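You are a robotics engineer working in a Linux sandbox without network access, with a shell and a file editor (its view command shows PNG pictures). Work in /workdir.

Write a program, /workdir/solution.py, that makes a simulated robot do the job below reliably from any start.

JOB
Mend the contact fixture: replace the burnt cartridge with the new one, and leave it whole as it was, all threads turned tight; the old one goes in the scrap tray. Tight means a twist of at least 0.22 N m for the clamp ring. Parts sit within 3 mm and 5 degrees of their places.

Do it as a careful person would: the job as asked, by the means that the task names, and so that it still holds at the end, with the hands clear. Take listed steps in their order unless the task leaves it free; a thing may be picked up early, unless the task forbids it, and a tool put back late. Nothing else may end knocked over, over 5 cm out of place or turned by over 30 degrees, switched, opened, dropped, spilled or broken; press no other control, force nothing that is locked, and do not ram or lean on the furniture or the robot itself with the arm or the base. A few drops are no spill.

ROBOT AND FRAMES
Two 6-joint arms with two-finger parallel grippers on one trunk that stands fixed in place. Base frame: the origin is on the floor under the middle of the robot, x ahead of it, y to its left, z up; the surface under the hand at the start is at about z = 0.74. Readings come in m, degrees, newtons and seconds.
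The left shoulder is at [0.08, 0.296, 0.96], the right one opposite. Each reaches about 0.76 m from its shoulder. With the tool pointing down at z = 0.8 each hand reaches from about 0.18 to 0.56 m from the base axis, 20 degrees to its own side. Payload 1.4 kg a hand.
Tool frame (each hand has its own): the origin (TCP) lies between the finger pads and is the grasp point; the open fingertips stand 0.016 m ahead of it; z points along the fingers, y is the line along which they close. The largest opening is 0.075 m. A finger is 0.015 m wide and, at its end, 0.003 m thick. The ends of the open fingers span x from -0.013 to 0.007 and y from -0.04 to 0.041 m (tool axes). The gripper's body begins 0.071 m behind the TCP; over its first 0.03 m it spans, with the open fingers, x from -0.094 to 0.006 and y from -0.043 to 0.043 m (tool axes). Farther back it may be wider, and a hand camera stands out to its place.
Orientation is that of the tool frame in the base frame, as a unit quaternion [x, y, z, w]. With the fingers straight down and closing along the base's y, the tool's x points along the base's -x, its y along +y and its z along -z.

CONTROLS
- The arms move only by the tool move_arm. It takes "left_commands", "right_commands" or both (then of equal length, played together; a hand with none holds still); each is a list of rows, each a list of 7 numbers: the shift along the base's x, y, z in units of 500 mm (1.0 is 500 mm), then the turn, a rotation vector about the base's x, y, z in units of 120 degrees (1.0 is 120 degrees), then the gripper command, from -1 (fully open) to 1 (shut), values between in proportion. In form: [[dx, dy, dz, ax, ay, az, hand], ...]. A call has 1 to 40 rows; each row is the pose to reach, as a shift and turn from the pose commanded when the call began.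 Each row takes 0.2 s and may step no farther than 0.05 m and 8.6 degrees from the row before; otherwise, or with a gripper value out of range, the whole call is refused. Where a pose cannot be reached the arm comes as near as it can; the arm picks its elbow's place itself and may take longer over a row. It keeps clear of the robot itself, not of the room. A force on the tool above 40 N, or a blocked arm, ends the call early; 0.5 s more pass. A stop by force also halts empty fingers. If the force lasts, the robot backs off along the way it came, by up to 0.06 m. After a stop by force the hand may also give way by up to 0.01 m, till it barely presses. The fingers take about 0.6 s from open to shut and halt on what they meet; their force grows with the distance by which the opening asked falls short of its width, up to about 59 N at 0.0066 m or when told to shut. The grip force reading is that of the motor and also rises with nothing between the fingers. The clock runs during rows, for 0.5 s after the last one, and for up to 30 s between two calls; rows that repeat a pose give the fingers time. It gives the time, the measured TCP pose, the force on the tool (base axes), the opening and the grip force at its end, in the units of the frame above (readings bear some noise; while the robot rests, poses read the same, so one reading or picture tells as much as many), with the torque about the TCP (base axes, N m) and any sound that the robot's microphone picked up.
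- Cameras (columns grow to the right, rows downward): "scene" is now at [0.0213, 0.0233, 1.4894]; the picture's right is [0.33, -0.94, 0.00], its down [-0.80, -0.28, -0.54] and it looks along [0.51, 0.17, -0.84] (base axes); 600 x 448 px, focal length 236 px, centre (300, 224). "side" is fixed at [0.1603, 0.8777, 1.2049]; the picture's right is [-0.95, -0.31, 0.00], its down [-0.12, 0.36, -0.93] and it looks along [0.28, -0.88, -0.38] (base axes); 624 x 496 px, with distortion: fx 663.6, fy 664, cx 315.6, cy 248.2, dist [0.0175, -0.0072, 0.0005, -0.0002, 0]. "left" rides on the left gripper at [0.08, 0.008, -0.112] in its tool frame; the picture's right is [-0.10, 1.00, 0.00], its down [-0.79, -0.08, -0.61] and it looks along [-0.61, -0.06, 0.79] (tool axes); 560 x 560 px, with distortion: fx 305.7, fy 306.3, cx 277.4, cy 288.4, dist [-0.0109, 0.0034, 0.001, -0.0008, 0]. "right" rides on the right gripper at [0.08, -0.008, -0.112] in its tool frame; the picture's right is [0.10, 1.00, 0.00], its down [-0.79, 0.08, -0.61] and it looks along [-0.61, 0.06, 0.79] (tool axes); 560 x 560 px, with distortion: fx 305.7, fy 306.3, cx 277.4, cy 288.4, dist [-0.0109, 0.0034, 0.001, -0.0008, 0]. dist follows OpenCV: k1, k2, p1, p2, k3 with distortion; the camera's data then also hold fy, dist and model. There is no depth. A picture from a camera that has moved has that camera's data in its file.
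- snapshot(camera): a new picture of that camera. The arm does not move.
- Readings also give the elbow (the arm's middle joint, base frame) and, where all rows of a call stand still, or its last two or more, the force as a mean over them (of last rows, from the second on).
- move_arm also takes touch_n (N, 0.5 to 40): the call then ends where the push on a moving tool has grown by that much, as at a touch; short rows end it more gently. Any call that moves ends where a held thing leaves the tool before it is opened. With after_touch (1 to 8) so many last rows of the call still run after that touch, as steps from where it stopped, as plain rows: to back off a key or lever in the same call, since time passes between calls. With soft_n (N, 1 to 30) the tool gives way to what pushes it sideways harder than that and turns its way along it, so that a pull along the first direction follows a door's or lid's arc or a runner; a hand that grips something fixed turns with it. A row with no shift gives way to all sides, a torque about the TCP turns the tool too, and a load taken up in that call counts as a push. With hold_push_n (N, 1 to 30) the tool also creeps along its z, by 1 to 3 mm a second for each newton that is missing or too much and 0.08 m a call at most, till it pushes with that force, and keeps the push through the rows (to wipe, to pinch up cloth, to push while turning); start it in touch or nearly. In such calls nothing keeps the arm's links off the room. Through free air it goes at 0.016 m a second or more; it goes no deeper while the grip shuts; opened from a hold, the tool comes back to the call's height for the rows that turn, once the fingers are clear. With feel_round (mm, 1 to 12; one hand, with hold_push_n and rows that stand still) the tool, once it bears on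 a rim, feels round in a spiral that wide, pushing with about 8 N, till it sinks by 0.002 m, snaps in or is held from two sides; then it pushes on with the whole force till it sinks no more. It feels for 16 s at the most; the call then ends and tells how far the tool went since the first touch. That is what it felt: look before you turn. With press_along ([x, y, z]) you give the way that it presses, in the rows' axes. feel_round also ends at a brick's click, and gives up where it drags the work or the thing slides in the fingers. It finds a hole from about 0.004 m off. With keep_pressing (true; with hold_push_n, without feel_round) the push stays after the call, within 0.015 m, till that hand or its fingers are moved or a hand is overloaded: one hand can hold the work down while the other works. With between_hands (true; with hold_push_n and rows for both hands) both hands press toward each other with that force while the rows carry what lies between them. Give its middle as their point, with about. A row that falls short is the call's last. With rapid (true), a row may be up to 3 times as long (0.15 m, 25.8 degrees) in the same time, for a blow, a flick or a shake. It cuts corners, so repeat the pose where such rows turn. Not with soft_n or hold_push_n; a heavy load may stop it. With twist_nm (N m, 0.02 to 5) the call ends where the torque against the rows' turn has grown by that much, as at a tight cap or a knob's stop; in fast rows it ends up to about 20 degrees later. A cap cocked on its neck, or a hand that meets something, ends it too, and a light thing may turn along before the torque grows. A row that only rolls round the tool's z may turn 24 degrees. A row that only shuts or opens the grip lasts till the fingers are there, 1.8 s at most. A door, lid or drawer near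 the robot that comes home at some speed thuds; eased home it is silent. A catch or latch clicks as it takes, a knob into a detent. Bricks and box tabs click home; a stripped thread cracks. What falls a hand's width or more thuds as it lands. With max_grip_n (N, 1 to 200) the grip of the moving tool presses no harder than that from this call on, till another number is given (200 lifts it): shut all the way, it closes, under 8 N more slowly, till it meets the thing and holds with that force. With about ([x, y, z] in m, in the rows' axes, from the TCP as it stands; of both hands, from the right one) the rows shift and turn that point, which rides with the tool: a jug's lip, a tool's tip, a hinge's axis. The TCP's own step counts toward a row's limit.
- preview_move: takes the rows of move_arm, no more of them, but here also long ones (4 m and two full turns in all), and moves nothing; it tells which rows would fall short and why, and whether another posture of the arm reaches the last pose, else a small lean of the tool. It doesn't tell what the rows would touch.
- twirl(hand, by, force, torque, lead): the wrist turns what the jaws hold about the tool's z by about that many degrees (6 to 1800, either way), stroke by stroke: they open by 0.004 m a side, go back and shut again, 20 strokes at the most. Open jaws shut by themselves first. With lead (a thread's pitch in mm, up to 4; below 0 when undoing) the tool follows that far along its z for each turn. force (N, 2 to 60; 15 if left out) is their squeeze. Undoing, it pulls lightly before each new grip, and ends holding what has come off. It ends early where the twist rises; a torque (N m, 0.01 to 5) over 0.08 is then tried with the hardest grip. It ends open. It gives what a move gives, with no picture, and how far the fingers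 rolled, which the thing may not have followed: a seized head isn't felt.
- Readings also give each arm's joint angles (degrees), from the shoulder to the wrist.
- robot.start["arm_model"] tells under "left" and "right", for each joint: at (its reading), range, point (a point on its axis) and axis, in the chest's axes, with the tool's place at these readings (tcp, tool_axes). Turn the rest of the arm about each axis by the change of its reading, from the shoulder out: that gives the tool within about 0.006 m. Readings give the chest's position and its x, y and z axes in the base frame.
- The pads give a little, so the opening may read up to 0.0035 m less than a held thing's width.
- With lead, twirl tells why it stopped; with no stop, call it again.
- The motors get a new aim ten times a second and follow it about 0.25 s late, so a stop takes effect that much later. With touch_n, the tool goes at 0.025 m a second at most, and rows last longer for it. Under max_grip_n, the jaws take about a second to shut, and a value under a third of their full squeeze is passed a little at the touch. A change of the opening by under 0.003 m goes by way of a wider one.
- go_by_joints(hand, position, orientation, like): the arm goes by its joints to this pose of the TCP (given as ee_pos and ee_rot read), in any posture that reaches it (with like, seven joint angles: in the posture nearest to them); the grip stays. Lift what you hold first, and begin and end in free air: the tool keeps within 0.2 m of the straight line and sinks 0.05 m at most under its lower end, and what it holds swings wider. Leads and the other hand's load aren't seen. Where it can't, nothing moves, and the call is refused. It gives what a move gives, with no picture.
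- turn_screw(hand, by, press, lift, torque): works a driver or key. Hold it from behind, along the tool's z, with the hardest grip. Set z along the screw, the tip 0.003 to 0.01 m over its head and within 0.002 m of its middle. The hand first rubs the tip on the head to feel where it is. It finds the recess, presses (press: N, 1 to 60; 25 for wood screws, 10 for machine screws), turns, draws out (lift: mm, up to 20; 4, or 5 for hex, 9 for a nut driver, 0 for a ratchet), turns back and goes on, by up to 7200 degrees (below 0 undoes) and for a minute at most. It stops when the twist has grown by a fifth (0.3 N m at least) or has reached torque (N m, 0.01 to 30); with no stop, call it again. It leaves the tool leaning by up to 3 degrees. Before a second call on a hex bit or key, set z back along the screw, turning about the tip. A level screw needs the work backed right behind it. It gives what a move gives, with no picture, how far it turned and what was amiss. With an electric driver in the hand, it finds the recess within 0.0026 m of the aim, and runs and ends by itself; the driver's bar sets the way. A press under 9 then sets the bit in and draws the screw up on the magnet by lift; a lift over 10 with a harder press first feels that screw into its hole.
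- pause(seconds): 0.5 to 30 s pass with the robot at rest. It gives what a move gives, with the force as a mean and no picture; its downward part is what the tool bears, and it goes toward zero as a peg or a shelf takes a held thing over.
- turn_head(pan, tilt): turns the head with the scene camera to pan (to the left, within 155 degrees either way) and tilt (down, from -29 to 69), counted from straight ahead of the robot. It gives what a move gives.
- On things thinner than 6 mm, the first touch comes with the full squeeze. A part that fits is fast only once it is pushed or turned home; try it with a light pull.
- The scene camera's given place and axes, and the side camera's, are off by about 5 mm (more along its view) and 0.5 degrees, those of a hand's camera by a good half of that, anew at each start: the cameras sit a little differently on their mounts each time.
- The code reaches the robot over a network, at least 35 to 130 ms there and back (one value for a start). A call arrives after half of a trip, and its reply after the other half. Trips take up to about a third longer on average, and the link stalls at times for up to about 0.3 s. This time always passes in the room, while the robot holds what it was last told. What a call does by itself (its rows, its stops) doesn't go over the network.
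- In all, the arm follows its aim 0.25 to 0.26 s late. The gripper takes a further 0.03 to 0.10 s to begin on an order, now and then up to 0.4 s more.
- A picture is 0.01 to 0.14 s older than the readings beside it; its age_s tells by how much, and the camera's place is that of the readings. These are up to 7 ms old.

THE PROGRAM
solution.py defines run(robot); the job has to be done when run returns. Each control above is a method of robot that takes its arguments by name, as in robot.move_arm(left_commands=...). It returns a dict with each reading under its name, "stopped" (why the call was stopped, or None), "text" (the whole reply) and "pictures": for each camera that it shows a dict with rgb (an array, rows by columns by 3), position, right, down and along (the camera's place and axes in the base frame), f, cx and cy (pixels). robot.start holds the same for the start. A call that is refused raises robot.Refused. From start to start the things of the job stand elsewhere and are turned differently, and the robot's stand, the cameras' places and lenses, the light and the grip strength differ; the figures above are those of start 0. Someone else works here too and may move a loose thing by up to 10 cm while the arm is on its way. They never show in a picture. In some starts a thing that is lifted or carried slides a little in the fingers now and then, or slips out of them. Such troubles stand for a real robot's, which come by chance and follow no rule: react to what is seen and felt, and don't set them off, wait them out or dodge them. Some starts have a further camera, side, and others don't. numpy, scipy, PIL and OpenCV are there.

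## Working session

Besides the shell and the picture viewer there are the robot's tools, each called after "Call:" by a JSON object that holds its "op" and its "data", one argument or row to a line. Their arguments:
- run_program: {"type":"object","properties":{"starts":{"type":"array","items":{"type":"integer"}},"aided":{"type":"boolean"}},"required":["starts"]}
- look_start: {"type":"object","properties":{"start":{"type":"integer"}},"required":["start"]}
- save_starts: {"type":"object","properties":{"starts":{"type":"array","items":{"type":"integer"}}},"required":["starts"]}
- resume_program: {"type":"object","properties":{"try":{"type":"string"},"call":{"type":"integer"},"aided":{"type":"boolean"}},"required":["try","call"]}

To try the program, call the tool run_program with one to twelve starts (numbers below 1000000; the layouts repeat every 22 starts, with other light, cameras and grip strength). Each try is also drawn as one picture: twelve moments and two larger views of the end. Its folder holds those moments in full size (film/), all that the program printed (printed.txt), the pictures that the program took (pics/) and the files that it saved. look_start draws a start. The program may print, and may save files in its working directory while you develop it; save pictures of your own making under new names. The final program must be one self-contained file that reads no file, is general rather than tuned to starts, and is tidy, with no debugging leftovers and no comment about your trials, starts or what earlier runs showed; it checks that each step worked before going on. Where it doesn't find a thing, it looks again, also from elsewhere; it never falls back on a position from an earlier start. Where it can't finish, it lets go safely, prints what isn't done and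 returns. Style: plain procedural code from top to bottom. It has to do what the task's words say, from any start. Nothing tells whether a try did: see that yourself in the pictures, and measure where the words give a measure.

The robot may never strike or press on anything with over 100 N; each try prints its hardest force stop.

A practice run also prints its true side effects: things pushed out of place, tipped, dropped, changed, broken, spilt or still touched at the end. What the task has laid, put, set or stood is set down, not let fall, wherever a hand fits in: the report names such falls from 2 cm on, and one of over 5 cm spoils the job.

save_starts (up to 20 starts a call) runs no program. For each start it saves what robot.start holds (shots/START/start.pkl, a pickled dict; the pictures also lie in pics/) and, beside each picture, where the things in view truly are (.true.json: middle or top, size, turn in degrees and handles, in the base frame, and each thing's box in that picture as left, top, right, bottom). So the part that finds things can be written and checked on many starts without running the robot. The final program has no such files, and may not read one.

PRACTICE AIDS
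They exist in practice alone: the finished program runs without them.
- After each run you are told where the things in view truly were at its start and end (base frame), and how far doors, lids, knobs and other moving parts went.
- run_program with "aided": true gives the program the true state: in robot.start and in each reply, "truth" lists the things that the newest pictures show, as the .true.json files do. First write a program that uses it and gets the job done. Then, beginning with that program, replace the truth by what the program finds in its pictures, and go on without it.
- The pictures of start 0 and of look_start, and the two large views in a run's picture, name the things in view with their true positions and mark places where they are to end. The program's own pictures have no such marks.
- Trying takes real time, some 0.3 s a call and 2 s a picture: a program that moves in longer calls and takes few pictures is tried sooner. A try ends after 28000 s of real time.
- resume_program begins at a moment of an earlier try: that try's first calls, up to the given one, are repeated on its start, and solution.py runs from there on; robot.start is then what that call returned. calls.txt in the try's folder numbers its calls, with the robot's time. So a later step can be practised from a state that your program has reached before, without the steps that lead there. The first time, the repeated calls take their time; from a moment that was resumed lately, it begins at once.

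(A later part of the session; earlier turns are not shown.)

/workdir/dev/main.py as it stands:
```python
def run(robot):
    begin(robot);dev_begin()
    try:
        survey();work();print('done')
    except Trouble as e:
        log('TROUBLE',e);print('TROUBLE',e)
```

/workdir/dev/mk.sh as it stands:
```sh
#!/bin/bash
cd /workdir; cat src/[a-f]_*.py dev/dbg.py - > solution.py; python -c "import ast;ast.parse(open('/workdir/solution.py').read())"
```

```bash
cd /workdir; cat src/c_see.py
```

```text
# ---------------------------------------------------------------- fitting outlines to pictures

def segment(a, b, count, bright):
    """Points on a straight edge, with its direction and the way toward its brighter side."""
    a, b = np.array(a, float), np.array(b, float)
    share = (np.arange(count)[:, None] + 0.5) / count
    return np.stack([a + (b - a) * share, np.tile(unit(b - a), (count, 1)), np.tile(bright, (count, 1))], 1)


def circle(centre, radius, count, brighter=1):
    angle = np.arange(count) * 2 * np.pi / count
    out = np.c_[np.cos(angle), np.sin(angle), 0 * angle]
    return np.stack([centre + radius * out, np.cross(UP, out), out * brighter], 1)


def placed(T, edges):
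    return np.stack([apply(T, edges[:, 0]), edges[:, 1] @ T[:3, :3].T, edges[:, 2] @ T[:3, :3].T], 1)


def in_picture(picture, camera, edges):
    """The edge points' pixels and their normals there."""
    pixels = project(picture, camera, edges[:, 0])
    along = project(picture, camera, edges[:, 0] + 1e-4 * edges[:, 1]) - pixels
    across = project(picture, camera, edges[:, 0] + 1e-4 * edges[:, 2]) - pixels
    normals = np.c_[-along[:, 1], along[:, 0]] / (np.linalg.norm(along, axis=1, keepdims=True) + 1e-12)
    return pixels, normals * np.sign((normals * across).sum(1, keepdims=True))


def sample(image, pixels):
    return map_coordinates(image, [pixels[..., 1], pixels[..., 0]], order=1, mode="nearest")


def find_edges(image, pixels, normals, reach):
    """Where along each normal a grey image rises most or a colour image changes most, and by how much."""
    offsets = np.arange(-reach - 1, reach + 1.01, 0.5)
    at = pixels[:, None] + normals[:, None] * offsets[:, None]
    profile = np.stack([sample(layer, at) for layer in np.moveaxis(np.atleast_3d(image), 2, 0)], -1)
    slope = profile[:, 2:] - profile[:, :-2]
    slope = slope[..., 0] if image.ndim == 2 else np.linalg.norm(slope, axis=2)
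    best, row = np.argmax(slope[:, 1:-1], 1) + 1, np.arange(len(pixels))
    before, peak, after = slope[row, best - 1], slope[row, best], slope[row, best + 1]
    fine = np.clip(0.5 * (before - after) / np.minimum(before - 2 * peak + after, -1e-6), -1, 1)
    return pixels + normals * (offsets[best + 1] + 0.5 * fine)[:, None], peak * ((peak >= before) & (peak >= after))


def best_shifts(image, pixels, normals, reach, cap, count=1, blur=2.0):
    """The shifts in the picture that lay an outline best on the image's edges."""
    soft = cv2.GaussianBlur(image, (0, 0), blur)
    gx, gy = cv2.Sobel(soft, -1, 1, 0) / 8, cv2.Sobel(soft, -1, 0, 1) / 8
    steps = np.arange(-reach, reach + 1, 2)
    shifts = np.stack(np.meshgrid(steps, steps), -1).reshape(-1, 2)
    at = np.round(pixels + shifts[:, None]).astype(int)
    x, y = np.clip(at[..., 0], 0, image.shape[1] - 1), np.clip(at[..., 1], 0, image.shape[0] - 1)
    score = np.clip(gx[y, x] * normals[:, 0] + gy[y, x] * normals[:, 1], -cap, cap).sum(1)
    best = []
    for _ in range(count):
        best.append(shifts[score.argmax()])
        score[np.abs(shifts - best[-1]).max(1) < 8] = -np.inf
    return best


def refine(misses, softness):
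    """The step that makes the misses least. Outliers are discounted, but not the last six, which hold the guess."""
    step = np.zeros(6)
    base = misses(step)
    slopes = np.array([(misses(1e-5 * e) - base) / 1e-5 for e in np.eye(6)]).T
    for round_number in range(8):
        weights = 1 / np.sqrt(1 + ((base + slopes @ step) / (softness * (3 if round_number < 2 else 1))) ** 2)
        weights[-6:] = 1
        step = np.linalg.lstsq(slopes * weights[:, None], -base * weights, rcond=None)[0]
    return step


# ---------------------------------------------------------------- views from the hands

def gripper_hulls(arm, width=None):
    """Convex pieces of a gripper in its tool frame: two for each finger, then its body and its camera."""
    half, hulls = (width or opening(arm)) / 2, []
    tip = [(0.007, 0, 0.014), (0.007, 0.002, 0.014), (0.0076, 0.005, -0.008), (-0.0085, 0, 0.010), (-0.02, 0, -0.005)]
    root = [(0.0076, 0, -0.01), (0.0076, 0.005, -0.01), (0.0076, 0.027, -0.062), (0.0076, 0, -0.07), (-0.08, 0, -0.07), (-0.02, 0, -0.005)]
    for side in (1, -1):
        hulls += [np.array([(x, side * (half + y), z) for x, y, z in corners]) for corners in (tip, root)]
    box = np.array([(x, y, z) for x in (-1, 1) for y in (-1, 1) for z in (-1, 1)])
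    return hulls + [box * [0.05, 0.055, 0.025] + [-0.044, 0, -0.096], box * 0.015 + arm.given_mount[:3, 3]]


def gripper_mask(view):
    """The pixels that a gripper hides, with the picture's border."""
    arm, picture = view.arm, view.picture
    mask = np.zeros(view.rgb.shape[:2], np.uint8)
    own = [apply(arm.pose, hull) for hull in gripper_hulls(arm)[:4]]
    for hull in own + [apply(other(arm).pose, hull) for hull in gripper_hulls(other(arm))]:
        if apply(inverse(view.camera), hull)[:, 2].min() > 0.02:
            cv2.fillConvexPoly(mask, cv2.convexHull(np.round(project(picture, view.camera, hull)).astype(np.int32)), 1)
    mask[int(project(picture, arm.mount, np.array([0.007, 0, -0.058]))[1]):] = 1
    mask[[0, -1]] = mask[:, [0, -1]] = 1
    return cv2.dilate(mask, np.ones((7, 7), np.uint8)).astype(np.float32)


def new_view(arm):
    reply = S.robot.snapshot(camera=arm.name)
    dev_snapped(reply)  #D
    picture = reply["pictures"][arm.name]
    note_reading(arm, camera_pose(picture) @ inverse(arm.given_mount))
    view = types.SimpleNamespace(arm=arm, picture=picture, camera=arm.pose @ arm.mount, sure=False)
    view.rgb = cv2.GaussianBlur(picture["rgb"].astype(np.float32), (0, 0), 0.6)
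    view.mask = gripper_mask(view)
    return view


def behind_cylinder(points, eye, T, radius, low, high):
    """Which points a cylinder about the z axis of T hides from the eye."""
    P, E = apply(inverse(T), points), apply(inverse(T), eye)
    d = E - P
    a, b, c = (d[:, :2] ** 2).sum(1) + 1e-12, (d[:, :2] * P[:, :2]).sum(1), (P[:, :2] ** 2).sum(1) - radius ** 2
    root = np.sqrt(np.maximum(b * b - a * c, 0))
    ends = (np.array([[low], [high]]) - P[:, 2]) / np.where(np.abs(d[:, 2]) < 1e-9, 1e-9, d[:, 2])
    enter = np.maximum(np.maximum((-b - root) / a, ends.min(0)), 0)
    return enter < np.minimum(np.minimum((-b + root) / a, ends.max(0)), 1)


def in_sight(view, camera, points, without=None):
    """Which points nothing known hides."""
    seen = sample(view.mask, project(view.picture, camera, points)) < 0.1
    cylinders = [(S.fix, 0.0175, 0.033, 0.0493)] + ([(S.fix, 0.026, 0.007, 0.033)] if without else [])
    for part in S.parts:
        if part is not without and part.place is not None:
            cylinders += [(part.place, radius + 0.001, low, high) for radius, low, high in part.solids]
    for cylinder in cylinders:
        seen &= ~behind_cylinder(points, camera[:3, 3], *cylinder)
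    return seen


def finger_edges(width):
    edges = []
    for side in (1, -1):
        def y(beyond):
            return side * (width / 2 + beyond)
        edges += [segment((0.0071, y(0.0006), 0.0132), (0.0071, y(0.002), 0.0132), 4, (0, 0, 1)),
                  segment((0.0071, y(0.00174), 0.014), (0.0076, y(0.00424), -0.002), 10, (0, side, 0)),
                  segment((0.0076, y(0.00718), -0.016), (0.0076, y(0.01552), -0.036), 12, (0, side, 0)),
                  segment((-0.0085, y(-0.00046), 0.010), (-0.0337, y(0.00067), -0.02), 12, (0, -side, 0))]
    return np.vstack(edges)


def fit_mount(view):
    """Where the camera truly sits on the gripper, from the outline of the open fingers, and how well that fits."""
    picture, given = view.picture, view.arm.given_mount
    image, edges = 40 * np.log(view.rgb.mean(2) + 15), finger_edges(opening(view.arm))
    shift = best_shifts(image, *in_picture(picture, given, edges), 22, 2.0)[0]
    mount = shifted(given, -given[:3, :2] @ shift * 0.13 / picture["f"])
    for reach in (8, 5, 3, 2):
        pixels, normals = in_picture(picture, mount, edges)
        found, steep = find_edges(image, pixels, normals, reach)

        def misses(step):
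            off = ((project(picture, nudged(mount, step), edges[:, 0]) - found) * normals).sum(1)
            return np.r_[off[steep > 5], step_between(given, nudged(mount, step)) * 100]
        step = refine(misses, reach / 4)
        share = (np.abs(misses(step)[:-6]) < 0.8).sum() / len(edges)
        mount = nudged(mount, step)
    return mount, share


def fixture_edges(view, camera, with_marks):
    """The edge points of the fixture's plate, screws and label that the camera sees."""
    eye, edges = apply(inverse(S.fix), camera[:3, 3]), []
    for sign in (1, -1):
        x, z = (0.0376, 0) if sign * eye[0] > 0.038 else (0.03787, 0.007)
        edges.append(segment((sign * x, -0.045, z), (sign * x, 0.045, z), 30, (sign, 0, 0)))
        y, z = (0.04764, 0) if sign * eye[1] > 0.048 else (0.04782, 0.007)
        edges.append(segment((-0.035, sign * y, z), (0.035, sign * y, z), 24, (0, sign, 0)))
    if with_marks:
        edges += [circle(np.array([x, y, 0.0089]), 0.004, 12, -1) for x in (-0.027, 0.027) for y in (-0.037, 0.037)]
    low = np.vstack(edges)
    way = low[:, 0] + (eye - low[:, 0]) * np.linspace(0.01, 0.4, 40)[:, None, None]
    edges = [low[~((np.abs(way[..., :2]) < 0.0235).all(2) & (way[..., 2] < 0.034)).any(0)]]
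    if with_marks and eye[0] < -0.06:
        x, y, z0, z1 = -0.02208, 0.01925, 0.01303, 0.02811
        edges += [segment((x, -0.018, z0), (x, 0.018, z0), 12, (0, 0, 1)), segment((x, -0.018, z1), (x, 0.018, z1), 12, (0, 0, -1)),
                  segment((x, y, 0.015), (x, y, 0.026), 5, (0, -1, 0)), segment((x, -y, 0.015), (x, -y, 0.026), 5, (0, 1, 0))]
    edges = placed(S.fix, np.vstack(edges))
    return edges[in_sight(view, camera, edges[:, 0])]


def fit_fixture(view, rough):
    """The camera's pose by the fixture's outline, with the number and the share of the edge points that fit."""
    picture, image, guess = view.picture, view.rgb.mean(2), view.camera
    weights = np.repeat([40, 15] if rough else [200, 80], 3)
    edges, best = fixture_edges(view, guess, False), (guess, 0, 0)
    if len(edges) < 25:
        return best
    pixels, normals = in_picture(picture, guess, edges)
    for shift in best_shifts(np.log(image + 10), pixels, normals, 60 if rough else 16, 0.1, 3, 2.5):
        before, after = rays(picture, guess, [pixels.mean(0), pixels.mean(0) + shift])
        fit = nudged(guess, np.r_[0, 0, 0, np.cross(after, before)])
        for window in (9, 7, 5, 3, 2, 1.5)[0 if rough else 2:]:
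            edges = fixture_edges(view, fit, window <= 5)
            at, across = in_picture(picture, fit, edges)
            found, steep = find_edges(image, at, across, window)

            def misses(step):
                off = ((project(picture, nudged(fit, step), edges[:, 0]) - found) * across).sum(1)
                return np.r_[off[steep > 3], step_between(guess, nudged(fit, step)) * weights]
            step = refine(misses, window / 5)
            count = (np.abs(misses(step)[:-6]) < 0.7).sum()
            fit = nudged(fit, step)
        if count > best[1]:
            best = fit, count, count / len(edges)
        if best[2] > 0.85:
            break
    return best


def look(arm):
    """A new view. Where the fixture shows in it, that tells where the hand truly is."""
    view = new_view(arm)
    camera, count, share = fit_fixture(view, len(arm.sightings) < 3)
    dev_look(view, camera, count, share)  #D
    view.sure = count >= 80 and share > 0.72
    if view.sure:
        view.camera = camera
        learn_errors(arm, camera @ inverse(arm.mount))
        view.mask = gripper_mask(view)
    dev_keep(view)  #D
    return view
```

```bash
cd /workdir; cat src/d_parts.py src/e_move.py
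```

```text
# ---------------------------------------------------------------- the loose things

def blue(rgb):
    return rgb[..., 2] - 1.9 * rgb[..., 0]


def brass(rgb):
    return (rgb[..., 0] + rgb[..., 1]) / 2 - 1.2 * rgb[..., 2]


def red(rgb):
    return rgb[..., 0] - 0.65 * (rgb[..., 1] + rgb[..., 2])


def dark(rgb):
    return -rgb[..., 2]


def new_part(name, colour, tint, **sizes):
    """A round part. Its frame has its origin in the middle of its foot and z along its axis; sizes come in mm.

    solids (radius, from, to) are its body; sides, feet and tops make its outline; marks are circles on its top.
    It is gripped at the height grasp, where it is width wide, and its foot is seat above the bench when it is in place.
    Its tint covers about patch by patch, at the height patch_height.
    """
    part = types.SimpleNamespace(name=name, colour=colour, tint=tint, place=None, seated=False)
    vars(part).update({key: np.array(size) / 1000 for key, size in sizes.items()})
    part.height, part.radius = part.solids[:, 2].max(), part.solids[:, 0].max()
    return part


def name_things():
    cartridge = dict(solids=[(8, 0, 34), (2, 34, 41)], sides=[(8, 2, 32)], feet=[(7.8, 0.2)], tops=[(7.4, 33.7)], marks=[],
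                     grasp=36, width=16, mouth=50, seat=34, patch=23, patch_height=18)
    S.old = new_part("burnt cartridge", dark, (0.35, 0.3), **cartridge)
    S.new = new_part("new cartridge", brass, (0.28, 0.78), **cartridge)
    S.barrel = new_part("guide barrel", red, (0.65, 0.06), solids=[(16.5, 0, 3), (12, 3, 48)], sides=[(12, 8, 45)],
                        feet=[(16.5, 0)], tops=[(11.5, 47.5)], marks=[(8.95, 48), (-5.82, 48)],
                        grasp=36, width=24, mouth=68, seat=50, patch=10, patch_height=48)
    S.ring = new_part("clamp ring", blue, (-0.57, -0.53), solids=[(22.4, 0, 17)], sides=[(22.4, 1.5, 15.5)],
                      feet=[(22.1, 0.3)], tops=[(21.9, 16.7)], marks=[(12.8, 17)],
                      grasp=17, width=44.5, mouth=86, seat=42, loose=46.5, patch=38, patch_height=10)
    S.parts = [S.old, S.new, S.barrel, S.ring]
    S.tray = types.SimpleNamespace(name="scrap tray", tint=(1.22, 0.16), size=(0.1, 0.13), height=0.028, floor=0.004, place=None)
    S.holder = types.SimpleNamespace(name="spares holder", tint=(0.83, 0.91), size=(0.042, 0.076), height=0.018, place=None)


def part_edges(view, part, T):
    """The part's edge points in view, and for each whether the part's colour tells its two sides apart."""
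    eye = view.camera[:3, 3]
    local = apply(inverse(T), eye)
    toward, distance = unit(local * [1, 1, 0]), np.hypot(*local[:2])
    outline, marks = [], []
    for radius, low, high in part.sides:
        lead = min(radius / distance, 0.99)
        for side in (1, -1):
            out = toward * lead + side * np.cross(UP, toward) * np.sqrt(1 - lead ** 2)
            outline.append(segment(radius * out + UP * low, radius * out + UP * high, int((high - low) / 0.0016), -out))
    for circles, sign in ((part.feet, 1), (part.tops, -1)):
        for radius, z in circles:
            rim = circle(UP * z, radius, int(12 + radius * 1800), -1)
            facing = sign * np.sign(local[2] - z) * (rim[:, 0] @ toward / radius - min(radius / distance, 0.99))
            outline.append(rim[facing > 0.12])
    for radius, z in part.marks:
        if local[2] > z + 0.25 * distance:
            marks.append(circle(UP * z, abs(radius), int(12 + abs(radius) * 1800), -np.sign(radius)))
    edges = placed(T, np.vstack(outline + marks))
    coloured = (np.arange(len(edges)) < sum(map(len, outline))) != (part is S.barrel)
    seen = in_sight(view, view.camera, edges[:, 0], part)
    for radius, low, high in part.solids:
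        seen &= ~behind_cylinder(edges[:, 0], eye, T, radius - 0.0012, low + 0.0008, high - 0.0008)
    return edges[seen], coloured[seen]


def fit_part(views, part, guess, spread, reach=16):
    """The part's pose from a guess that may be off by spread (three shifts, three turns), and how well it fits."""
    weights = 1.5 / np.array(spread)
    images = [part.colour(view.rgb) for view in views]
    rows, shifts = [np.diag(weights[:3])], [np.zeros(3)]
    for view, image in zip(views, images):
        edges, coloured = part_edges(view, part, guess)
        if coloured.sum() >= 10:
            shifts += best_shifts(image, *in_picture(view.picture, view.camera, edges[coloured]), reach, 6.0, 1, 1.2)
            probes = project(view.picture, view.camera, edges[coloured, 0].mean(0) + 1e-3 * np.eye(4)[:, :3])
            rows.append((probes[:3] - probes[3]).T / 1e-3)
    if len(rows) == 1:
        return guess, 0
    fit = shifted(guess, np.linalg.lstsq(np.vstack(rows), np.concatenate(shifts), rcond=None)[0])
    for window in (6, 4, 2.5, 1.5, 1.5):
        matches, telling, total = [], [], 0
        for view, image in zip(views, images):
            edges, coloured = part_edges(view, part, fit)
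            at, across = in_picture(view.picture, view.camera, edges)
            found, steep = find_edges(image, at, across, window)
            changed, strong = find_edges(view.rgb, at, across, window)
            found[~coloured] = changed[~coloured]
            good = np.where(coloured, steep > 5, (strong > 6) & (window < 3))
            matches.append((view, apply(inverse(fit), edges[good, 0]), found[good], across[good]))
            telling.append(coloured[good])
            total += coloured.sum()

        def misses(step):
            moved = nudged(fit, step)
            off = [((project(view.picture, view.camera, apply(moved, points)) - found) * across).sum(1)
                   for view, points, found, across in matches]
            return np.concatenate(off + [step_between(guess, moved) * weights])
        step = refine(misses, window / 4)
        close = np.abs(misses(step)[:-6]) < 0.8
        fit = nudged(fit, step)
    return fit, (close & np.concatenate(telling)).sum() / max(total, 25)


def tinted(view, tint, tolerance):
    """The pixels of a tint, which is the log of red over green and of green over blue, relative to the mat."""
    logs = np.log((view.rgb + 8) / (view.arm.white + 8))
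    off = np.hypot(logs[..., 0] - logs[..., 1] - tint[0], logs[..., 1] - logs[..., 2] - tint[1])
    return ((off < tolerance) & (view.mask == 0)).astype(np.uint8)


def on_bench(point):
    """Whether a point lies in the part of the bench where the hands work."""
    return 0.22 < point[0] < 0.68 and min(apart(point, arm.points[0]) for arm in (S.left, S.right)) < 0.64


def patches(view, part, height):
    """Where patches of the part's tint and size lie if they are this high above the bench."""
    _, _, stats, centres = cv2.connectedComponentsWithStats(tinted(view, part.tint, 0.27))
    points = at_height(view.picture, view.camera, centres, BENCH + height)
    sizes = np.sqrt(stats[:, 4]) * np.linalg.norm(points - view.camera[:3, 3], axis=1) / view.picture["f"] / part.patch
    return [point for point, size in zip(points[1:], sizes[1:]) if 0.4 < size < 1.6 and on_bench(point)]


def spot_part(view, part):
    """Looks for a part that stands on the bench; tells whether it is there."""
    doubt = 0.0007 if view.sure else 0.0025
    spread, fits = [0.02, 0.02, doubt, 0.02, 0.02, 0.02], []
    for point in patches(view, part, part.patch_height) + ([] if part.place is None else [part.place[:3, 3]]):
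        fit, share = fit_part([view], part, pose(over(point, 0)), spread)
        dev_part(view, part, fit, share, "spot")  #D
        if share > 0.55:
            fits.append((share - (0 if part.place is None else apart(fit[:3, 3], part.place[:3, 3])), fit))
    if fits:
        part.place = pose(max(fits, key=lambda scored: scored[0])[1][:3, 3])
    return bool(fits)


def spot_box(view, box):
    """Looks for the tray or the holder; tells whether it is there."""
    mask = cv2.morphologyEx(tinted(view, box.tint, 0.3), cv2.MORPH_CLOSE, np.ones((5, 5), np.uint8))
    pieces = [piece[:, 0] for piece in cv2.findContours(mask, cv2.RETR_EXTERNAL, cv2.CHAIN_APPROX_NONE)[0] if len(piece) > 30]
    pieces = [at_height(view.picture, view.camera, piece, BENCH + box.height / 2) for piece in pieces]
    pieces = sorted((piece for piece in pieces if on_bench(piece.mean(0))), key=lambda piece: -np.ptp(piece, axis=0).sum())
    if not pieces:
        return False
    outline = np.vstack([piece for piece in pieces if apart(piece.mean(0), pieces[0].mean(0)) < box.size[1]])
    middle, sides, angle = cv2.minAreaRect(outline[:, :2].astype(np.float32))
    excess = np.sort(sides) - box.size
    dev_box(box, middle, excess)  #D
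    if excess.min() < -0.012 or excess.max() > 0.05:
        return False
    box.place = pose(over(middle, 0), turn(UP * np.radians(angle + (90 if sides[0] > sides[1] else 0))))
    return True


# ---------------------------------------------------------------- moving among the things

def room(points, without=None, bench=True):
    """The least gap between some points and anything known to stand on the bench, or the bench itself."""
    things = [(S.fix, (0.076, 0.096), 0, 0.009), (S.fix, (0.044, 0.044), 0, 0.033), (S.fix, (0, 0), 0.017, 0.05)]
    things += [(box.place, box.size, 0, box.height) for box in (S.tray, S.holder) if box.place is not None]
    for part in S.parts:
        if part is not without and part.place is not None:
            things += [(part.place, (0, 0), radius, high) for radius, _, high in part.solids]
    gap = points[:, 2].min() - BENCH if bench else np.inf
    for T, size, radius, top in things:
        local = apply(inverse(T), points)
        beside = np.linalg.norm(np.maximum(np.abs(local[:, :2]) - np.array(size) / 2, 0), axis=1) - radius
        gap = min(gap, np.maximum(beside, local[:, 2] - top).min())
    return gap


def gripper_points(arm, width=None):
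    hulls = gripper_hulls(arm, width)
    return np.vstack(hulls + [(hull + np.roll(hull, 1, 0)) / 2 for hull in hulls])


def travel(arm, goal, settle=False):
    """Takes the tool to a goal, no higher over the things on its way than it has to."""
    points = gripper_points(arm)
    if arm.held:
        points = np.vstack([points, apply(arm.in_hand, np.vstack([circle(0, arm.held.radius, 12)[:, 0], [0, 0, 0]]))])
    for height in np.arange(min(arm.pose[2, 3], goal[2, 3]), BENCH + 0.3, 0.006):
        A, B = (shifted(T, UP * max(height - T[2, 3], 0)) for T in (arm.pose, goal))
        if room(np.vstack([apply(T, points) for T in [A] + between(A, B, 0.012)]), arm.held) > 0.016:
            break
    corners = [A] * int(A[2, 3] > arm.pose[2, 3] + 0.001) + [B] * int(B[2, 3] > goal[2, 3] + 0.001)
    move(arm, *corners, goal, stride=0.018 if arm.held else 0.03, settle=settle)


def glide(arm, goal):
    """Straight to a goal in short moves, each of which makes up for what the arm trailed before."""
    start, way, lag = arm.pose, step_between(arm.pose, goal), np.zeros(6)
    count = int(np.ceil(np.linalg.norm(way[:3]) / 0.007))
    for number in range(1, count + 1):
        target = nudged(start, way * number / count)
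        move(arm, nudged(target, lag), stride=0.006)
        dev_note("glide", arm, target)  #D
        lag = np.clip(lag + 0.6 * step_between(arm.pose, target), -0.007, 0.007)


def bear_down(arm, farthest):
    """Lowers the tool till what it holds bears lightly on something."""
    lowest = arm.pose[2, 3] - farthest
    while arm.pose[2, 3] > lowest:
        before = arm.reading[2, 3]
        play(arm, between(arm.aim, shifted(arm.aim, -0.004 * UP), 0.003))
        if arm.reading[2, 3] - arm.aim[2, 3] > 0.008 and before - arm.reading[2, 3] < 0.001:
            return
    raise Mishap(f"the {arm.held.name} found nothing to stand on")


def go_home(arm):
    travel(arm, tool_pose([0.3, arm.side * 0.3, BENCH + 0.21], -arm.side * 15, 15))


def go_watch(arm):
    """Puts a hand where its camera sees the fixture from the side."""
    heading = outward(arm, S.fix[:3, 3])
    travel(arm, tool_pose(over(S.fix[:3, 3] - 0.15 * level(heading), 0.14), heading, 35))


def grasp_pose(part, heading, lean, place=None):
    point = apply(part.place if place is None else place, UP * part.grasp)
    return tool_pose(point - 0.004 * level(heading), heading, lean)


def carrying_pose(arm, point):
    """The tool's pose that has the held part upright with its foot at a point."""
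    T = pose(point) @ inverse(arm.in_hand)
    return about(point, UP * np.radians(outward(arm, point) + 90 - bearing(T[:3, 1]))) @ T


def choose_grip(part, goal, arms):
    """The hand, heading and lean with which a part is best taken from where it is to a goal."""
    options = []
    for arm in arms:
        fingers = gripper_points(arm, part.width + 0.03)
        for lean in (22, 27, 32, 38, 44, 50):
            there = grasp_pose(part, outward(arm, goal), lean, pose(goal))
            cost = lean + max(strain(arm, there), strain(arm, shifted(there, 0.04 * UP))) + 20 * apart(goal, arm.points[0])
            for swing in (0, 20, -20, 40, -40, 60, -60) if cost < np.inf else ():
                heading = outward(arm, part.place[:3, 3]) + swing
                T = grasp_pose(part, heading, lean)
                sight = np.linspace(apply(part.place, UP * 0.008), (T @ arm.mount)[:3, 3], 20)
                effort = max(strain(arm, T), strain(arm, shifted(T, 0.05 * UP))) + 0.1 * abs(swing)
                risk = 3000 * max(0.012 - room(apply(T, fingers), part), 0) + 8 * (room(sight, part) < 0.004)
                options.append((cost + effort + risk, arm, heading, lean))
    if not options or min(option[0] for option in options) == np.inf:
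        raise Trouble(f"the {part.name} is out of reach")
    return min(options, key=lambda option: option[0])[1:]


def free_spot(arm):
    """A clear place for the held part on the bench in front of the fixture."""
    part, centre, options = arm.held, S.fix[:3, 3], []
    fingers = gripper_points(arm, part.width + 0.03)
    loose = [each.place[:3, 3] for each in S.parts if each.place is not None and not each.seated and each is not part]
    for x in np.arange(centre[0] - 0.06, 0.29, -0.02):
        for y in centre[1] + np.arange(-0.16, 0.17, 0.02):
            point = over([x, y], 0)
            gaps = (room(point[None] - UP, part, False) - 0.03,
                    room(apply(carrying_pose(arm, point), fingers), part, False),
                    min([apart(point, place) for place in loose] + [1]) - 0.065)
            aside = abs(outward(arm, point) - outward(arm, centre))
            cramped = max(0.3 - apart(point, arm.points[0]), apart(point, arm.points[0]) - 0.48, 0)
            options.append((apart(point, centre) + 0.001 * aside + 5 * (max(0.03 - min(gaps), 0) + cramped), tuple(point)))
    return np.array(min(options)[1])
```

```bash
cd /workdir; cat src/f_job.py
```

```text
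# ---------------------------------------------------------------- getting to know the scene

def calibrate_camera(arm):
    """Finds how a hand's camera sits, with the open fingers in front of the plain mat."""
    set_jaws(arm, 0.075)
    fits = []
    for x, y, heading in ((0.27, 0.29, 20), (0.25, 0.24, -10), (0.26, 0.33, 40)):
        move(arm, tool_pose([x, arm.side * y, BENCH + 0.17], arm.side * heading, -3))
        fits.append(fit_mount(new_view(arm)))
        dev_log("mount", arm.name, mm(step_between(arm.given_mount, fits[-1][0])), fits[-1][1])  #D
        if fits[-1][1] > 0.88:
            break
    arm.mount = max(fits, key=lambda fit: fit[1])[0]


def lookouts(arm):
    """Poses from which a hand's camera overlooks the bench."""
    return [tool_pose([x, arm.side * y, BENCH + height], arm.side * heading, lean) for x, y, height, heading, lean in
            ((0.32, 0.18, 0.27, 0, 16), (0.38, 0.27, 0.25, -25, 24), (0.27, 0.2, 0.25, 0, 3), (0.36, 0.32, 0.24, 15, 18))]


def mat_colour(view):
    grid = np.stack(np.meshgrid(np.arange(0.33, 0.56, 0.01), np.arange(-0.35, 0.35, 0.01), BENCH), -1).reshape(-1, 3)
    pixels = project(view.picture, view.camera, grid)
    x, y = np.round(pixels[sample(view.mask, pixels) < 0.1]).astype(int).T
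    colours = view.rgb[y, x]
    return np.median(colours[colours.sum(1) > np.percentile(colours.sum(1), 40)], 0)


def seat(part, height=None):
    part.place, part.seated = pose(over(S.fix[:3, 3], part.seat if height is None else height)), True


def set_fixture(point, yaw):
    S.fix = pose(over(point, 0), turn(UP * np.radians(yaw)))
    for part in (S.old, S.barrel, S.ring):
        seat(part)


def spot_fixture(view):
    """Looks for the fixture under anything of the clamp ring's blue; tells whether it is there."""
    for point in patches(view, S.ring, 0.052):
        for yaw in (0, 20, -20, 40, -40, 60, -60, 80, -80):
            set_fixture(point, yaw)
            camera, count, share = fit_fixture(view, True)
            dev_log("fixture?", point, yaw, count, round(share, 2))  #D
            if count >= 80 and share > 0.7:
                found = view.camera @ inverse(camera) @ S.fix
                set_fixture(found[:3, 3], bearing(found[:3, 0]))
                return True
    return False


def find_fixture():
    for left, right in zip(lookouts(S.left), lookouts(S.right)):
        move(S.left, left)
        move(S.right, right)
        views = [new_view(S.left), new_view(S.right)]
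        for view in views:
            view.arm.white = mat_colour(view)
        if any(spot_fixture(view) for view in views):
            return
    raise Trouble("the fixture is not to be seen")


def calibrate_arm(arm):
    """Learns how a hand's readings err, by looking at the fixture from several sides."""
    go_home(other(arm))
    centre = S.fix[:3, 3]
    swings = (0, 45, -45) if arm is S.worker else (0, 25, -25)
    for swing, back, height in [(0, 0.11, 0.18)] + [(swing, 0.035, 0.15) for swing in swings]:
        heading = outward(arm, centre) + swing
        poses = [tool_pose(over(centre - back * level(heading), height), heading, lean) for lean in (22, 30, 38, 46)]
        move(arm, min(poses, key=lambda T: strain(arm, T)))
        look(arm)
    if len(arm.sightings) < 3:
        raise Trouble(f"the {arm.name} hand's camera does not make out the fixture")


def spot(view, thing):
    return spot_box(view, thing) if thing is S.tray or thing is S.holder else spot_part(view, thing)


def search(thing):
    """Looks for a loose thing from one lookout after the other."""
    for number in range(4):
        for arm in (S.left, S.right):
            if not arm.held:
                travel(arm, lookouts(arm)[number])
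                if spot(look(arm), thing):
                    return
    raise Trouble(f"the {thing.name} is not to be seen")


def survey():
    for arm in (S.left, S.right):
        calibrate_camera(arm)
    find_fixture()
    S.worker = min(S.right, S.left, key=lambda arm: apart(S.fix[:3, 3], arm.points[0]))
    for arm in (S.left, S.right):
        view = look(arm)
        for thing in (S.tray, S.holder, S.new):
            spot(view, thing)
    for thing in (S.tray, S.new):
        if thing.place is None:
            search(thing)
    calibrate_arm(other(S.worker))
    calibrate_arm(S.worker)


# ---------------------------------------------------------------- taking and putting down

def foot(part):
    """How high a part's foot is above the bench."""
    return part.place[2, 3] - BENCH


def top_of_stack():
    return max([BENCH + 0.05] + [part.place[2, 3] + part.height for part in S.parts if part.seated])


def holding(part):
    """The hand that holds a part, if any."""
    return next((arm for arm in (S.left, S.right) if arm.held is part), None)


def look_round(arm):
    """A new view, with which the places of the things on the bench are brought up to date."""
    view = look(arm)
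    for box in (S.tray, S.holder):
        spot_box(view, box)
    for part in (S.new, S.barrel, S.ring):
        if not part.seated and not holding(part):
            spot_part(view, part)


def see_again(arm, part):
    """Makes sure that a part is still where it was taken to be."""
    view, before = look(arm), part.place[:3, 3]
    if part.seated:
        fit, share = fit_part([view], part, part.place, [0.001, 0.001, 0.003, 0.02, 0.02, 0.02], 8)  #D
        dev_part(view, part, fit, share, "again")  #D
    elif not spot_part(view, part):
        part.place = None
        raise Mishap(f"the {part.name} is not where it was")
    elif apart(before, part.place[:3, 3]) > 0.015:
        raise Mishap(f"the {part.name} has been moved")


def reach_round(arm, part, heading, lean):
    """Brings the open fingers round a part."""
    go_home(other(arm))
    set_jaws(arm, part.width + 0.028)
    clear = max(top_of_stack() if part.seated else 0, part.place[2, 3] + part.height) + 0.035
    goal = grasp_pose(part, heading, lean)
    travel(arm, shifted(goal, UP * (clear - goal[2, 3])))
    see_again(arm, part)
    move(arm, shifted(grasp_pose(part, heading, lean), UP * (clear - 0.012 - goal[2, 3])), stride=0.015)
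    for _ in range(4):
        move(arm, grasp_pose(part, heading, lean), stride=0.012, settle=True)
        see_again(arm, part)
        dev_note("reach", arm, grasp_pose(part, heading, lean))  #D
        if np.abs(step_between(arm.pose, grasp_pose(part, heading, lean))[:3]).max() < 0.0017:
            break


def grip(arm, part, force=45):
    set_jaws(arm, 0, force)
    dev_log("gripped", part.name, st(arm))  #D
    if not -0.004 < opening(arm) - part.width < 0.002:
        raise Mishap(f"the fingers missed the {part.name}")


def take(arm, part):
    """Notes that the fingers hold a part, in the middle between them."""
    arm.held, arm.in_hand, part.seated = part, inverse(arm.pose) @ part.place, False
    arm.in_hand[1, 3] -= apply(arm.in_hand, UP * part.grasp)[1]


def lift(arm):
    """Lifts the held part straight off the bench or the fixture."""
    part = arm.held
    if apart(part.place[:3, 3], S.fix[:3, 3]) < 0.02:
        glide(arm, shifted(arm.pose, UP * max(top_of_stack() + 0.004 - part.place[2, 3], 0.001)))
    else:
        move(arm, shifted(arm.pose, 0.022 * UP), stride=0.008)


def pick_up(part, goal, arms):
    """Picks a part up with one of these hands, to take it to a goal; gives the hand that has it."""
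    if not holding(part):
        arm, heading, lean = choose_grip(part, goal, arms)
        dev_log("PICK", part.name, arm.name, round(heading - outward(arm, part.place[:3, 3])), lean)  #D
        reach_round(arm, part, heading, lean)
        grip(arm, part)
        take(arm, part)
        lift(arm)
    return holding(part)


def measure_held(*arms):
    """Finds how the first hand's part sits in its fingers, from these hands' cameras."""
    arm, views = arms[0], [look(each) for each in arms]
    part = arm.held
    fit, share = fit_part(views, part, part.place, [0.004] * 3 + [0.05] * 3)
    dev_part(views, part, fit, share, f"held{len(arms)}")  #D
    if share > 0.5 and len(arms) > 1:
        arm.in_hand = inverse(arm.pose) @ fit
        part.place = fit


def let_go(arm):
    """Takes the push off, opens the fingers and lifts them clear."""
    part = arm.held
    play(arm, between(arm.aim, arm.reading, 0.004))
    arm.held, arm.sag = None, np.zeros(6)
    set_jaws(arm, part.width + 0.028)


def withdraw(arm, part):
    top = max(part.place[2, 3] + part.height, top_of_stack() if apart(part.place[:3, 3], S.fix[:3, 3]) < 0.03 else 0)
    move(arm, shifted(arm.pose, UP * (top + 0.04 - arm.pose[2, 3])), stride=0.015)


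def set_down(arm, point):
    part = arm.held
    travel(arm, carrying_pose(arm, point + 0.02 * UP))
    measure_held(arm)
    move(arm, carrying_pose(arm, point + 0.006 * UP), stride=0.006)
    bear_down(arm, 0.025)
    dev_note("down", arm, carrying_pose(arm, point))  #D
    let_go(arm)
    part.place = pose([*part.place[:2, 3], point[2]])
    withdraw(arm, part)


def lay_aside(arm):
    """Stands the held part on a clear place on the bench."""
    part, point = arm.held, None
    for _ in range(3):
        look_round(other(arm) if point is None else arm)
        before, point = point, free_spot(arm)
        dev_log("SPOT", point)  #D
        if before is not None and apart(before, point) < 0.025:
            break
        travel(arm, carrying_pose(arm, point + 0.05 * UP))
    set_down(arm, point)
    see_again(arm, part)


# ---------------------------------------------------------------- taking the fixture apart

def ring_pose(arm, swing):
    return grasp_pose(S.ring, outward(arm, S.fix[:3, 3]) + swing, 24)


def swing_aims(arm, start, end, push=0.0):
    """Commanded poses that swing the tool about the fixture's axis, aiming lower than the ring by push."""
    count = int(np.ceil(abs(end - start) / 6.3))
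    goals = [shifted(ring_pose(arm, start + (end - start) * share), -UP * push) for share in eased(count)]
    aims = [aim_for(arm, goal) for goal in goals]
    return between(arm.aim, aims[0], 0.01, 8) + aims[1:]


def unscrew_ring(arm):
    """Undoes the ring stroke by stroke, till a light pull lifts it."""
    ring = S.ring
    reach_round(arm, ring, outward(arm, S.fix[:3, 3]) - 60, 24)
    for _ in range(20):
        grip(arm, ring)
        play(arm, swing_aims(arm, -60, 60))
        seat(ring, min(foot(ring) + 0.0005, ring.loose))
        before = arm.pose[2, 3]
        move(arm, shifted(ring_pose(arm, 60), 0.015 * UP), stride=0.006)
        dev_log("stroke rise", round(1000 * (arm.pose[2, 3] - before), 1), st(arm))  #D
        if arm.pose[2, 3] - before > 0.005:
            ring.place = shifted(ring.place, UP * (arm.pose[2, 3] - before))
            return
        move(arm, ring_pose(arm, 60), stride=0.01)
        set_jaws(arm, ring.width + 0.022)
        play(arm, swing_aims(arm, 60, -60))
    raise Trouble("the clamp ring does not come loose")


def take_ring_off():
    arm = S.worker
    if not arm.held:
        unscrew_ring(arm)
        look(arm)
        take(arm, S.ring)
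        lift(arm)
    lay_aside(arm)


def take_barrel_off():
    lay_aside(pick_up(S.barrel, S.fix[:3, 3], [S.worker]))


def scrap_old():
    arm = pick_up(S.old, S.tray.place[:3, 3], (S.left, S.right))
    for _ in range(4):
        point = S.tray.place[:3, 3]
        travel(arm, carrying_pose(arm, over(point, 0.045)))
        if not spot_box(look(arm), S.tray):
            search(S.tray)
        elif apart(point, S.tray.place[:3, 3]) < 0.02:
            break
    set_down(arm, over(S.tray.place[:3, 3], S.tray.floor))
    view = look(arm)
    fit, share = fit_part([view], S.old, S.old.place, [0.01, 0.01, 0.002, 0.02, 0.02, 0.02])  #D
    dev_part(view, S.old, fit, share, "intray")  #D
    S.scrapped = True


# ---------------------------------------------------------------- putting it together again

def line_up(arm, point):
    for _ in range(3):
        move(arm, carrying_pose(arm, point), stride=0.008, settle=True)
        look(arm)
        dev_note("line", arm, carrying_pose(arm, point))  #D
        if apart(arm.held.place[:3, 3], point) < 0.0011:
            break


def enter(arm, centre):
    """Lowers the held part till it has passed the rim that it must get over or into."""
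    part = arm.held
    hover = over(centre, part.mouth + 0.006)
    for _ in range(10):
        measure_held(arm, other(arm))
        line_up(arm, hover)
        move(arm, carrying_pose(arm, over(centre - 0.0006 * level(outward(arm, centre)), part.mouth - 0.01)), stride=0.004)
        dev_log("  entered?", dev_foot(part), st(arm))  #D
        if foot(part) > part.mouth - 0.003:
            play(arm, shaken(arm, arm.aim))
            dev_log("  shaken", dev_foot(part), st(arm))  #D
        if foot(part) < part.mouth - 0.003:
            return
        glide(arm, carrying_pose(arm, hover))
    raise Trouble(f"the {part.name} does not go on")


def lower_onto_fixture(part, height):
    """Fetches a part and lowers it, with the other hand watching, till its foot rests at this height."""
    arm = pick_up(part, over(S.fix[:3, 3], top_of_stack() - BENCH), (S.left, S.right))
    travel(arm, carrying_pose(arm, over(S.fix[:3, 3], top_of_stack() - BENCH + 0.012)), settle=True)
    go_watch(other(arm))
    under = [each for each in S.parts if each.seated]
    enter(arm, apply(under[-1].place, UP * under[-1].height) if under else S.fix[:3, 3])
    glide(arm, carrying_pose(arm, over(S.fix[:3, 3], height + 0.004)))
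    bear_down(arm, 0.015)
    measure_held(arm, other(arm))
    dev_log("  down", dev_foot(part), dev_true(part), st(arm))  #D
    return arm


def check_seated(part, height):
    """Looks from both hands whether a part stands on the fixture with its foot at this height."""
    seat(part, height)
    views = [look(S.left), look(S.right)]
    fit, share = fit_part(views, part, part.place, [0.002, 0.002, 0.004, 0.03, 0.03, 0.03])
    dev_part(views, part, fit, share, "seated")  #D
    if share > 0.5:
        part.place = fit


def put_on(part):
    arm = lower_onto_fixture(part, part.seat)
    let_go(arm)
    seat(part)
    withdraw(arm, part)
    check_seated(part, part.seat)


def put_ring_on():
    arm = lower_onto_fixture(S.ring, S.ring.loose)
    let_go(arm)
    seat(S.ring, S.ring.loose)
    withdraw(arm, S.ring)
    check_seated(S.ring, S.ring.loose)


def twist(arm):
    return S.now[arm.name + "_torque"][2]


def tighten_ring():
    arm, ring = S.worker, S.ring
    reach_round(arm, ring, outward(arm, S.fix[:3, 3]) + 60, 24)
    for _ in range(16):
        grip(arm, ring)
        stopped = send(arm, swing_aims(arm, 60, -60, 0.003), twist_nm=0.25)
        swing = (bearing(arm.pose[:3, 1]) - 90 - outward(arm, S.fix[:3, 3]) + 180) % 360 - 180
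        seat(ring, max(foot(ring) - 0.0015 * (60 - swing) / 360, ring.seat))
        dev_log("stroke", round(swing), dev_foot(ring), st(arm))  #D
        if stopped:
            twists = [0, 0]
            while swing > -70 and np.mean(twists[-2:]) < 0.45:
                swing -= 2
                play(arm, between(arm.aim, aim_for(arm, ring_pose(arm, swing))) * 3)
                twists.append(twist(arm))
            dev_log("twists", twists, round(swing), st(arm))  #D
            S.tight = np.mean(twists[-2:]) >= 0.45
        play(arm, between(arm.aim, arm.reading, 0.004))
        set_jaws(arm, ring.width + 0.022)
        if S.tight:
            break
        play(arm, swing_aims(arm, swing, 60))
    else:
        raise Trouble("the clamp ring does not get tight")
    withdraw(arm, ring)
    go_watch(other(arm))
    check_seated(ring, ring.seat)


# ---------------------------------------------------------------- the job

def next_step():
    if not S.scrapped:
        if S.ring.seated or holding(S.ring):
            return take_ring_off
        return take_barrel_off if S.barrel.seated or holding(S.barrel) else scrap_old
    for part in (S.new, S.barrel):
        if not part.seated:
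            return lambda: put_on(part)
    return put_ring_on if not S.ring.seated else None if S.tight else tighten_ring


def recover():
    """Frees the hands after a mishap and finds again what has been lost."""
    for arm in (S.left, S.right):
        if arm.held and opening(arm) < arm.held.width - 0.005:
            arm.held.place, arm.held, arm.sag = None, None, np.zeros(6)
        if arm.held:
            lift(arm)
        else:
            set_jaws(arm, 0.075)
            move(arm, shifted(arm.pose, UP * max(BENCH + 0.14 - arm.pose[2, 3], 0.001)), stride=0.015)
        look(arm)  #D
        dev_log("RECOVER", dev_true(*S.parts))  #D
    for part in S.parts:
        if part.place is None:
            search(part)


def begin(robot):
    S.robot, S.now, S.scrapped, S.tight = robot, dict(robot.start), False, False
    S.left, S.right = new_arm("left"), new_arm("right")
    name_things()


def work():
    mishaps = 0
    while next_step():
        try:
            dev_log("STEP", next_step().__name__)  #D
            ckpt(str(D.calls))  #D
            next_step()()
        except Mishap as mishap:
            mishaps += 1
            print(f"Mishap: {mishap}.")
            dev_log("MISHAP", mishap)  #D
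            if mishaps > 8:
                raise
            recover()
    for arm in (S.left, S.right):
        go_home(arm)
```

```bash
cd /workdir; cat dev/dbg.py dev/off.py dev/ks.py dev/brief.sh dev/stats.py; dev/mk.sh < dev/main.py; cp -r src src_v1
```

```text
# ---- development only
import pickle as _pk, copy as _cp
np.set_printoptions(precision=3,suppress=True,linewidth=200)
D=types.SimpleNamespace(out=None,calls=0,n=0,truth={},keep=True)
def dev_log(*a):
    if D.out is None:D.out=open('out.txt','w')
    print(f"[{S.now.get('time_s',0):.0f}s c{D.calls}]",*a,file=D.out,flush=True)
log=dev_log
def mm(step): return np.r_[step[:3]*1e3,np.degrees(step[3:])].round(1)
def st(arm): return f"w {opening(arm)*1e3:.1f} g {S.now[arm.name+'_grip_force']} F {S.now[arm.name+'_wrist_force']} T {S.now[arm.name+'_torque']} off {mm(step_between(arm.aim,arm.reading))}"
def _truth(r):
    for t in r.get('truth',[]) or []:
        if 'centre' in t:D.truth[t['name']]=t
def tr(*names): return [(n[:6],t['centre'],t['yaw'],t['tilt']) for n in names for t in [D.truth.get(n)] if t]
def dev_sent(arm,aims,options,r):
    D.calls+=1;D.last=r
    if r['stopped']:log('STOP',arm.name,r['stopped'],st(arm))
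    for line in r['text'].split('\n'):
        if any(w in line.lower() for w in('sound','hear','thud','click','crack','short','could not','microphone')):log('TEXT',line[:250])
def dev_snapped(r):
    D.calls+=1;_truth(r)
def dev_look(view,camera,count,share):
    log('look',view.arm.name,f'k{D.n+1}',count,round(share,2),mm(step_between(view.arm.pose,camera@inverse(view.arm.mount))))
def _state():
    return {a:b for a,b in vars(S).items() if a not in('robot','now')},{a:b for a,b in S.now.items() if a not in('pictures','arm_model')}
class _P(_pk.Pickler):
    def persistent_id(self,o): return o.__name__ if isinstance(o,types.FunctionType) and o.__name__ in('blue','brass','red','dark') else None
class _U(_pk.Unpickler):
    def persistent_load(self,n): return globals()[n]
def dev_keep(view):
    D.n+=1;view.n=D.n
    if D.keep:
        with open(f'k{D.n:03d}.pkl','wb') as f:_P(f).dump((_state(),{a:b for a,b in vars(view).items() if a not in('rgb','mask')},D.truth))
def dev_off(part,T):
    t=D.truth.get(part.name)
    if not t or not hasattr(D,'fix'):return ''
    return f"err {(apply(inverse(S.fix)@T,UP*part.height/2)-(np.array(t['centre'])-D.fix)).round(4)*1e3} tilt {tilt(T):.1f}/{t['tilt']}"
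def dev_part(view,part,fit,share,tag):
    log('  ',tag,part.name,round(share,2),(fit[:3,3]-S.fix[:3,3]).round(4)*1e3,dev_off(part,fit),'chg' if part.place is not None else '',mm(step_between(part.place,fit)) if part.place is not None else '')
def dev_box(box,middle,excess):
    t=D.truth.get(box.name)
    log('  ',box.name,np.round(middle,3),'excess',excess,'err',(apply(inverse(S.fix),over(middle,0))[:2]-(np.array(t['centre'])-D.fix)[:2]).round(4)*1e3 if t and hasattr(D,'fix') else '')
def dev_note(tag,arm,target):
    log('  ',tag,mm(step_between(target,arm.pose)),st(arm))
def dev_begin():
    _truth(S.now)
    if 'clamp ring' in D.truth:D.fix=np.array(D.truth['clamp ring']['centre'])*[1,1,0]+UP*.74
def ckpt(name):
    with open(f'ck_{name}.pkl','wb') as f:_P(f).dump((_state(),{a:b for a,b in vars(D).items() if a not in('out','last')}))
    log('CKPT',name,D.calls)
def restore(robot,path):
    (s,now),d=_U(open(path,'rb')).load();vars(S).update(s);S.now=now;S.robot=robot;vars(D).update(d)
def dev_true(*parts):
    return ' '.join(f"{p.name[:5]} foot {((np.array(t['centre'])-D.fix-UP*p.height/2)*1e3).round(1)} tilt {t['tilt']} yaw {t['yaw']}" for p in parts for t in [D.truth.get(p.name)] if t)
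def dev_foot(part): return (apply(inverse(S.fix),part.place[:3,3])*1e3).round(1)
def dev_rows(arm,rows):
    # practice only: let go of the held part after so many rows, to rehearse the recovery
    plan=getattr(D,'drop',{})
    if arm.held and plan.get(arm.held.name):
        todo=plan[arm.held.name]
        if todo[0]<len(rows):
            for r in rows[max(todo[0],0):]:r[6]=1-2*(arm.held.width+.008)/.075
            k=len(rows)-max(todo[0],0);n=min(max(5-k,0),40-len(rows));rows+= [list(rows[-1]) for _ in range(n)]
            m=min(5,40-len(rows));rows+=[rows[-1][:6]+[1.0] for _ in range(m)]
            log('DROP',arm.held.name,dev_foot(arm.held),todo.pop(0),len(rows))
        else:todo[0]-=len(rows)
import glob,pickle,sys
sys.path.insert(0,'/workdir/dev')
from sheet import sheet
for f in sorted(glob.glob('/workdir/src/[a-f]_*.py'))+['/workdir/dev/dbg.py']:exec(compile(open(f).read(),f,'exec'))
D.out=sys.stdout;D.keep=False
def loadk(run,n):
    (s,now),v,t=_U(open(f'/workdir/runs/{run}/k{n:03d}.pkl','rb')).load();vars(S).update(s);S.now=now;D.truth=t
    view=types.SimpleNamespace(**v);view.rgb=cv2.GaussianBlur(view.picture["rgb"].astype(np.float32),(0,0),.6);view.mask=gripper_mask(view)
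    fresh={p.name:p for p in S.parts};keep=dict(vars(S));name_things()
    for p in S.parts:vars(fresh[p.name]).update({a:b for a,b in vars(p).items() if a not in('place','seated')})
    vars(S).update(keep)
    if 'FIX' in globals():D.fix=FIX[run]
    return view
def gam(rgb,g=.7):return np.ascontiguousarray(((rgb[...,::-1]/255.)**g*255).astype(np.uint8))
def overlay(view,part,T,half=60,sc=4):
    p,cam=view.picture,view.camera
    e,c=part_edges(view,part,T);u=project(p,cam,e[:,0]);m=np.clip(project(p,cam,apply(T,UP*part.height/2)).astype(int)-half,0,560-2*half)
    im=cv2.resize(gam(p['rgb'][m[1]:m[1]+2*half,m[0]:m[0]+2*half]),None,fx=sc,fy=sc,interpolation=cv2.INTER_CUBIC)
    for x,cc in zip(u,c):cv2.circle(im,tuple(np.round((x-m+.5)*sc-.5).astype(int)),1,(0,255,0) if cc else (255,0,255),-1)
    return im
# ks.py cols scale x0,y0,x1,y1 run n n n ...   (a new run name may come between numbers)
exec(open('/workdir/dev/off.py').read())
n=int(sys.argv[1]);sc=float(sys.argv[2]);c=[int(x) for x in sys.argv[3].split(',')];ims=[]
for a in sys.argv[4:]:
    if not a.isdigit():run=a;continue
    v=loadk(run,int(a));i=gam(v.picture['rgb'][c[1]:c[3],c[0]:c[2]],.75);cv2.putText(i,f'{run[4:]} {a} {v.arm.name}',(2,10),0,.4,(0,255,255));ims.append(i)
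sheet(ims,n,'/workdir/v/a.png',sc)
#!/bin/bash
# brief.sh runs...
for r in "$@"; do echo "=== $r"; grep -E 'MISHAP|TROUBLE|STOP|TEXT|RECOVER|PICK|twists|shaken|held2|held1|seated|intray|   down|jaws' /workdir/runs/$r/out.txt | grep -v 'torque grew' | sed -e 's/ F \[.*//' -e 's/ chg .*//' | cut -c1-${W:-170}; done
import glob,re,sys,numpy as np
for f in sorted(glob.glob(f'/workdir/runs/{sys.argv[1]}*/out.txt')):
    out=[]
    for l in open(f):
        m=re.search(r'(held\d) (\w+ \w+) ([\d.]+) \[.*?\] (.*?) ?chg \[(.*?)\]',l)
        if m:
            c=np.array(m[5].split(),float)
            if np.abs(c[:3]).max()>2.5 or np.abs(c[3:]).max()>1.5 or 0<float(m[3])<.5: out.append(l.strip()[:160])
        elif re.search('MISHAP|TROUBLE|STOP|TEXT|jaws',l) and 'torque grew' not in l: out.append(l.strip()[:200])
    tw=[l.split('twists')[1].split(' w ')[0][-28:] for l in open(f) if 'twists' in l]
    print(f[14:-8],'entered',sum('entered' in l for l in open(f)),tw)
    for o in out[:int(sys.argv[2]) if len(sys.argv)>2 else 12]:print('    ',o)
```

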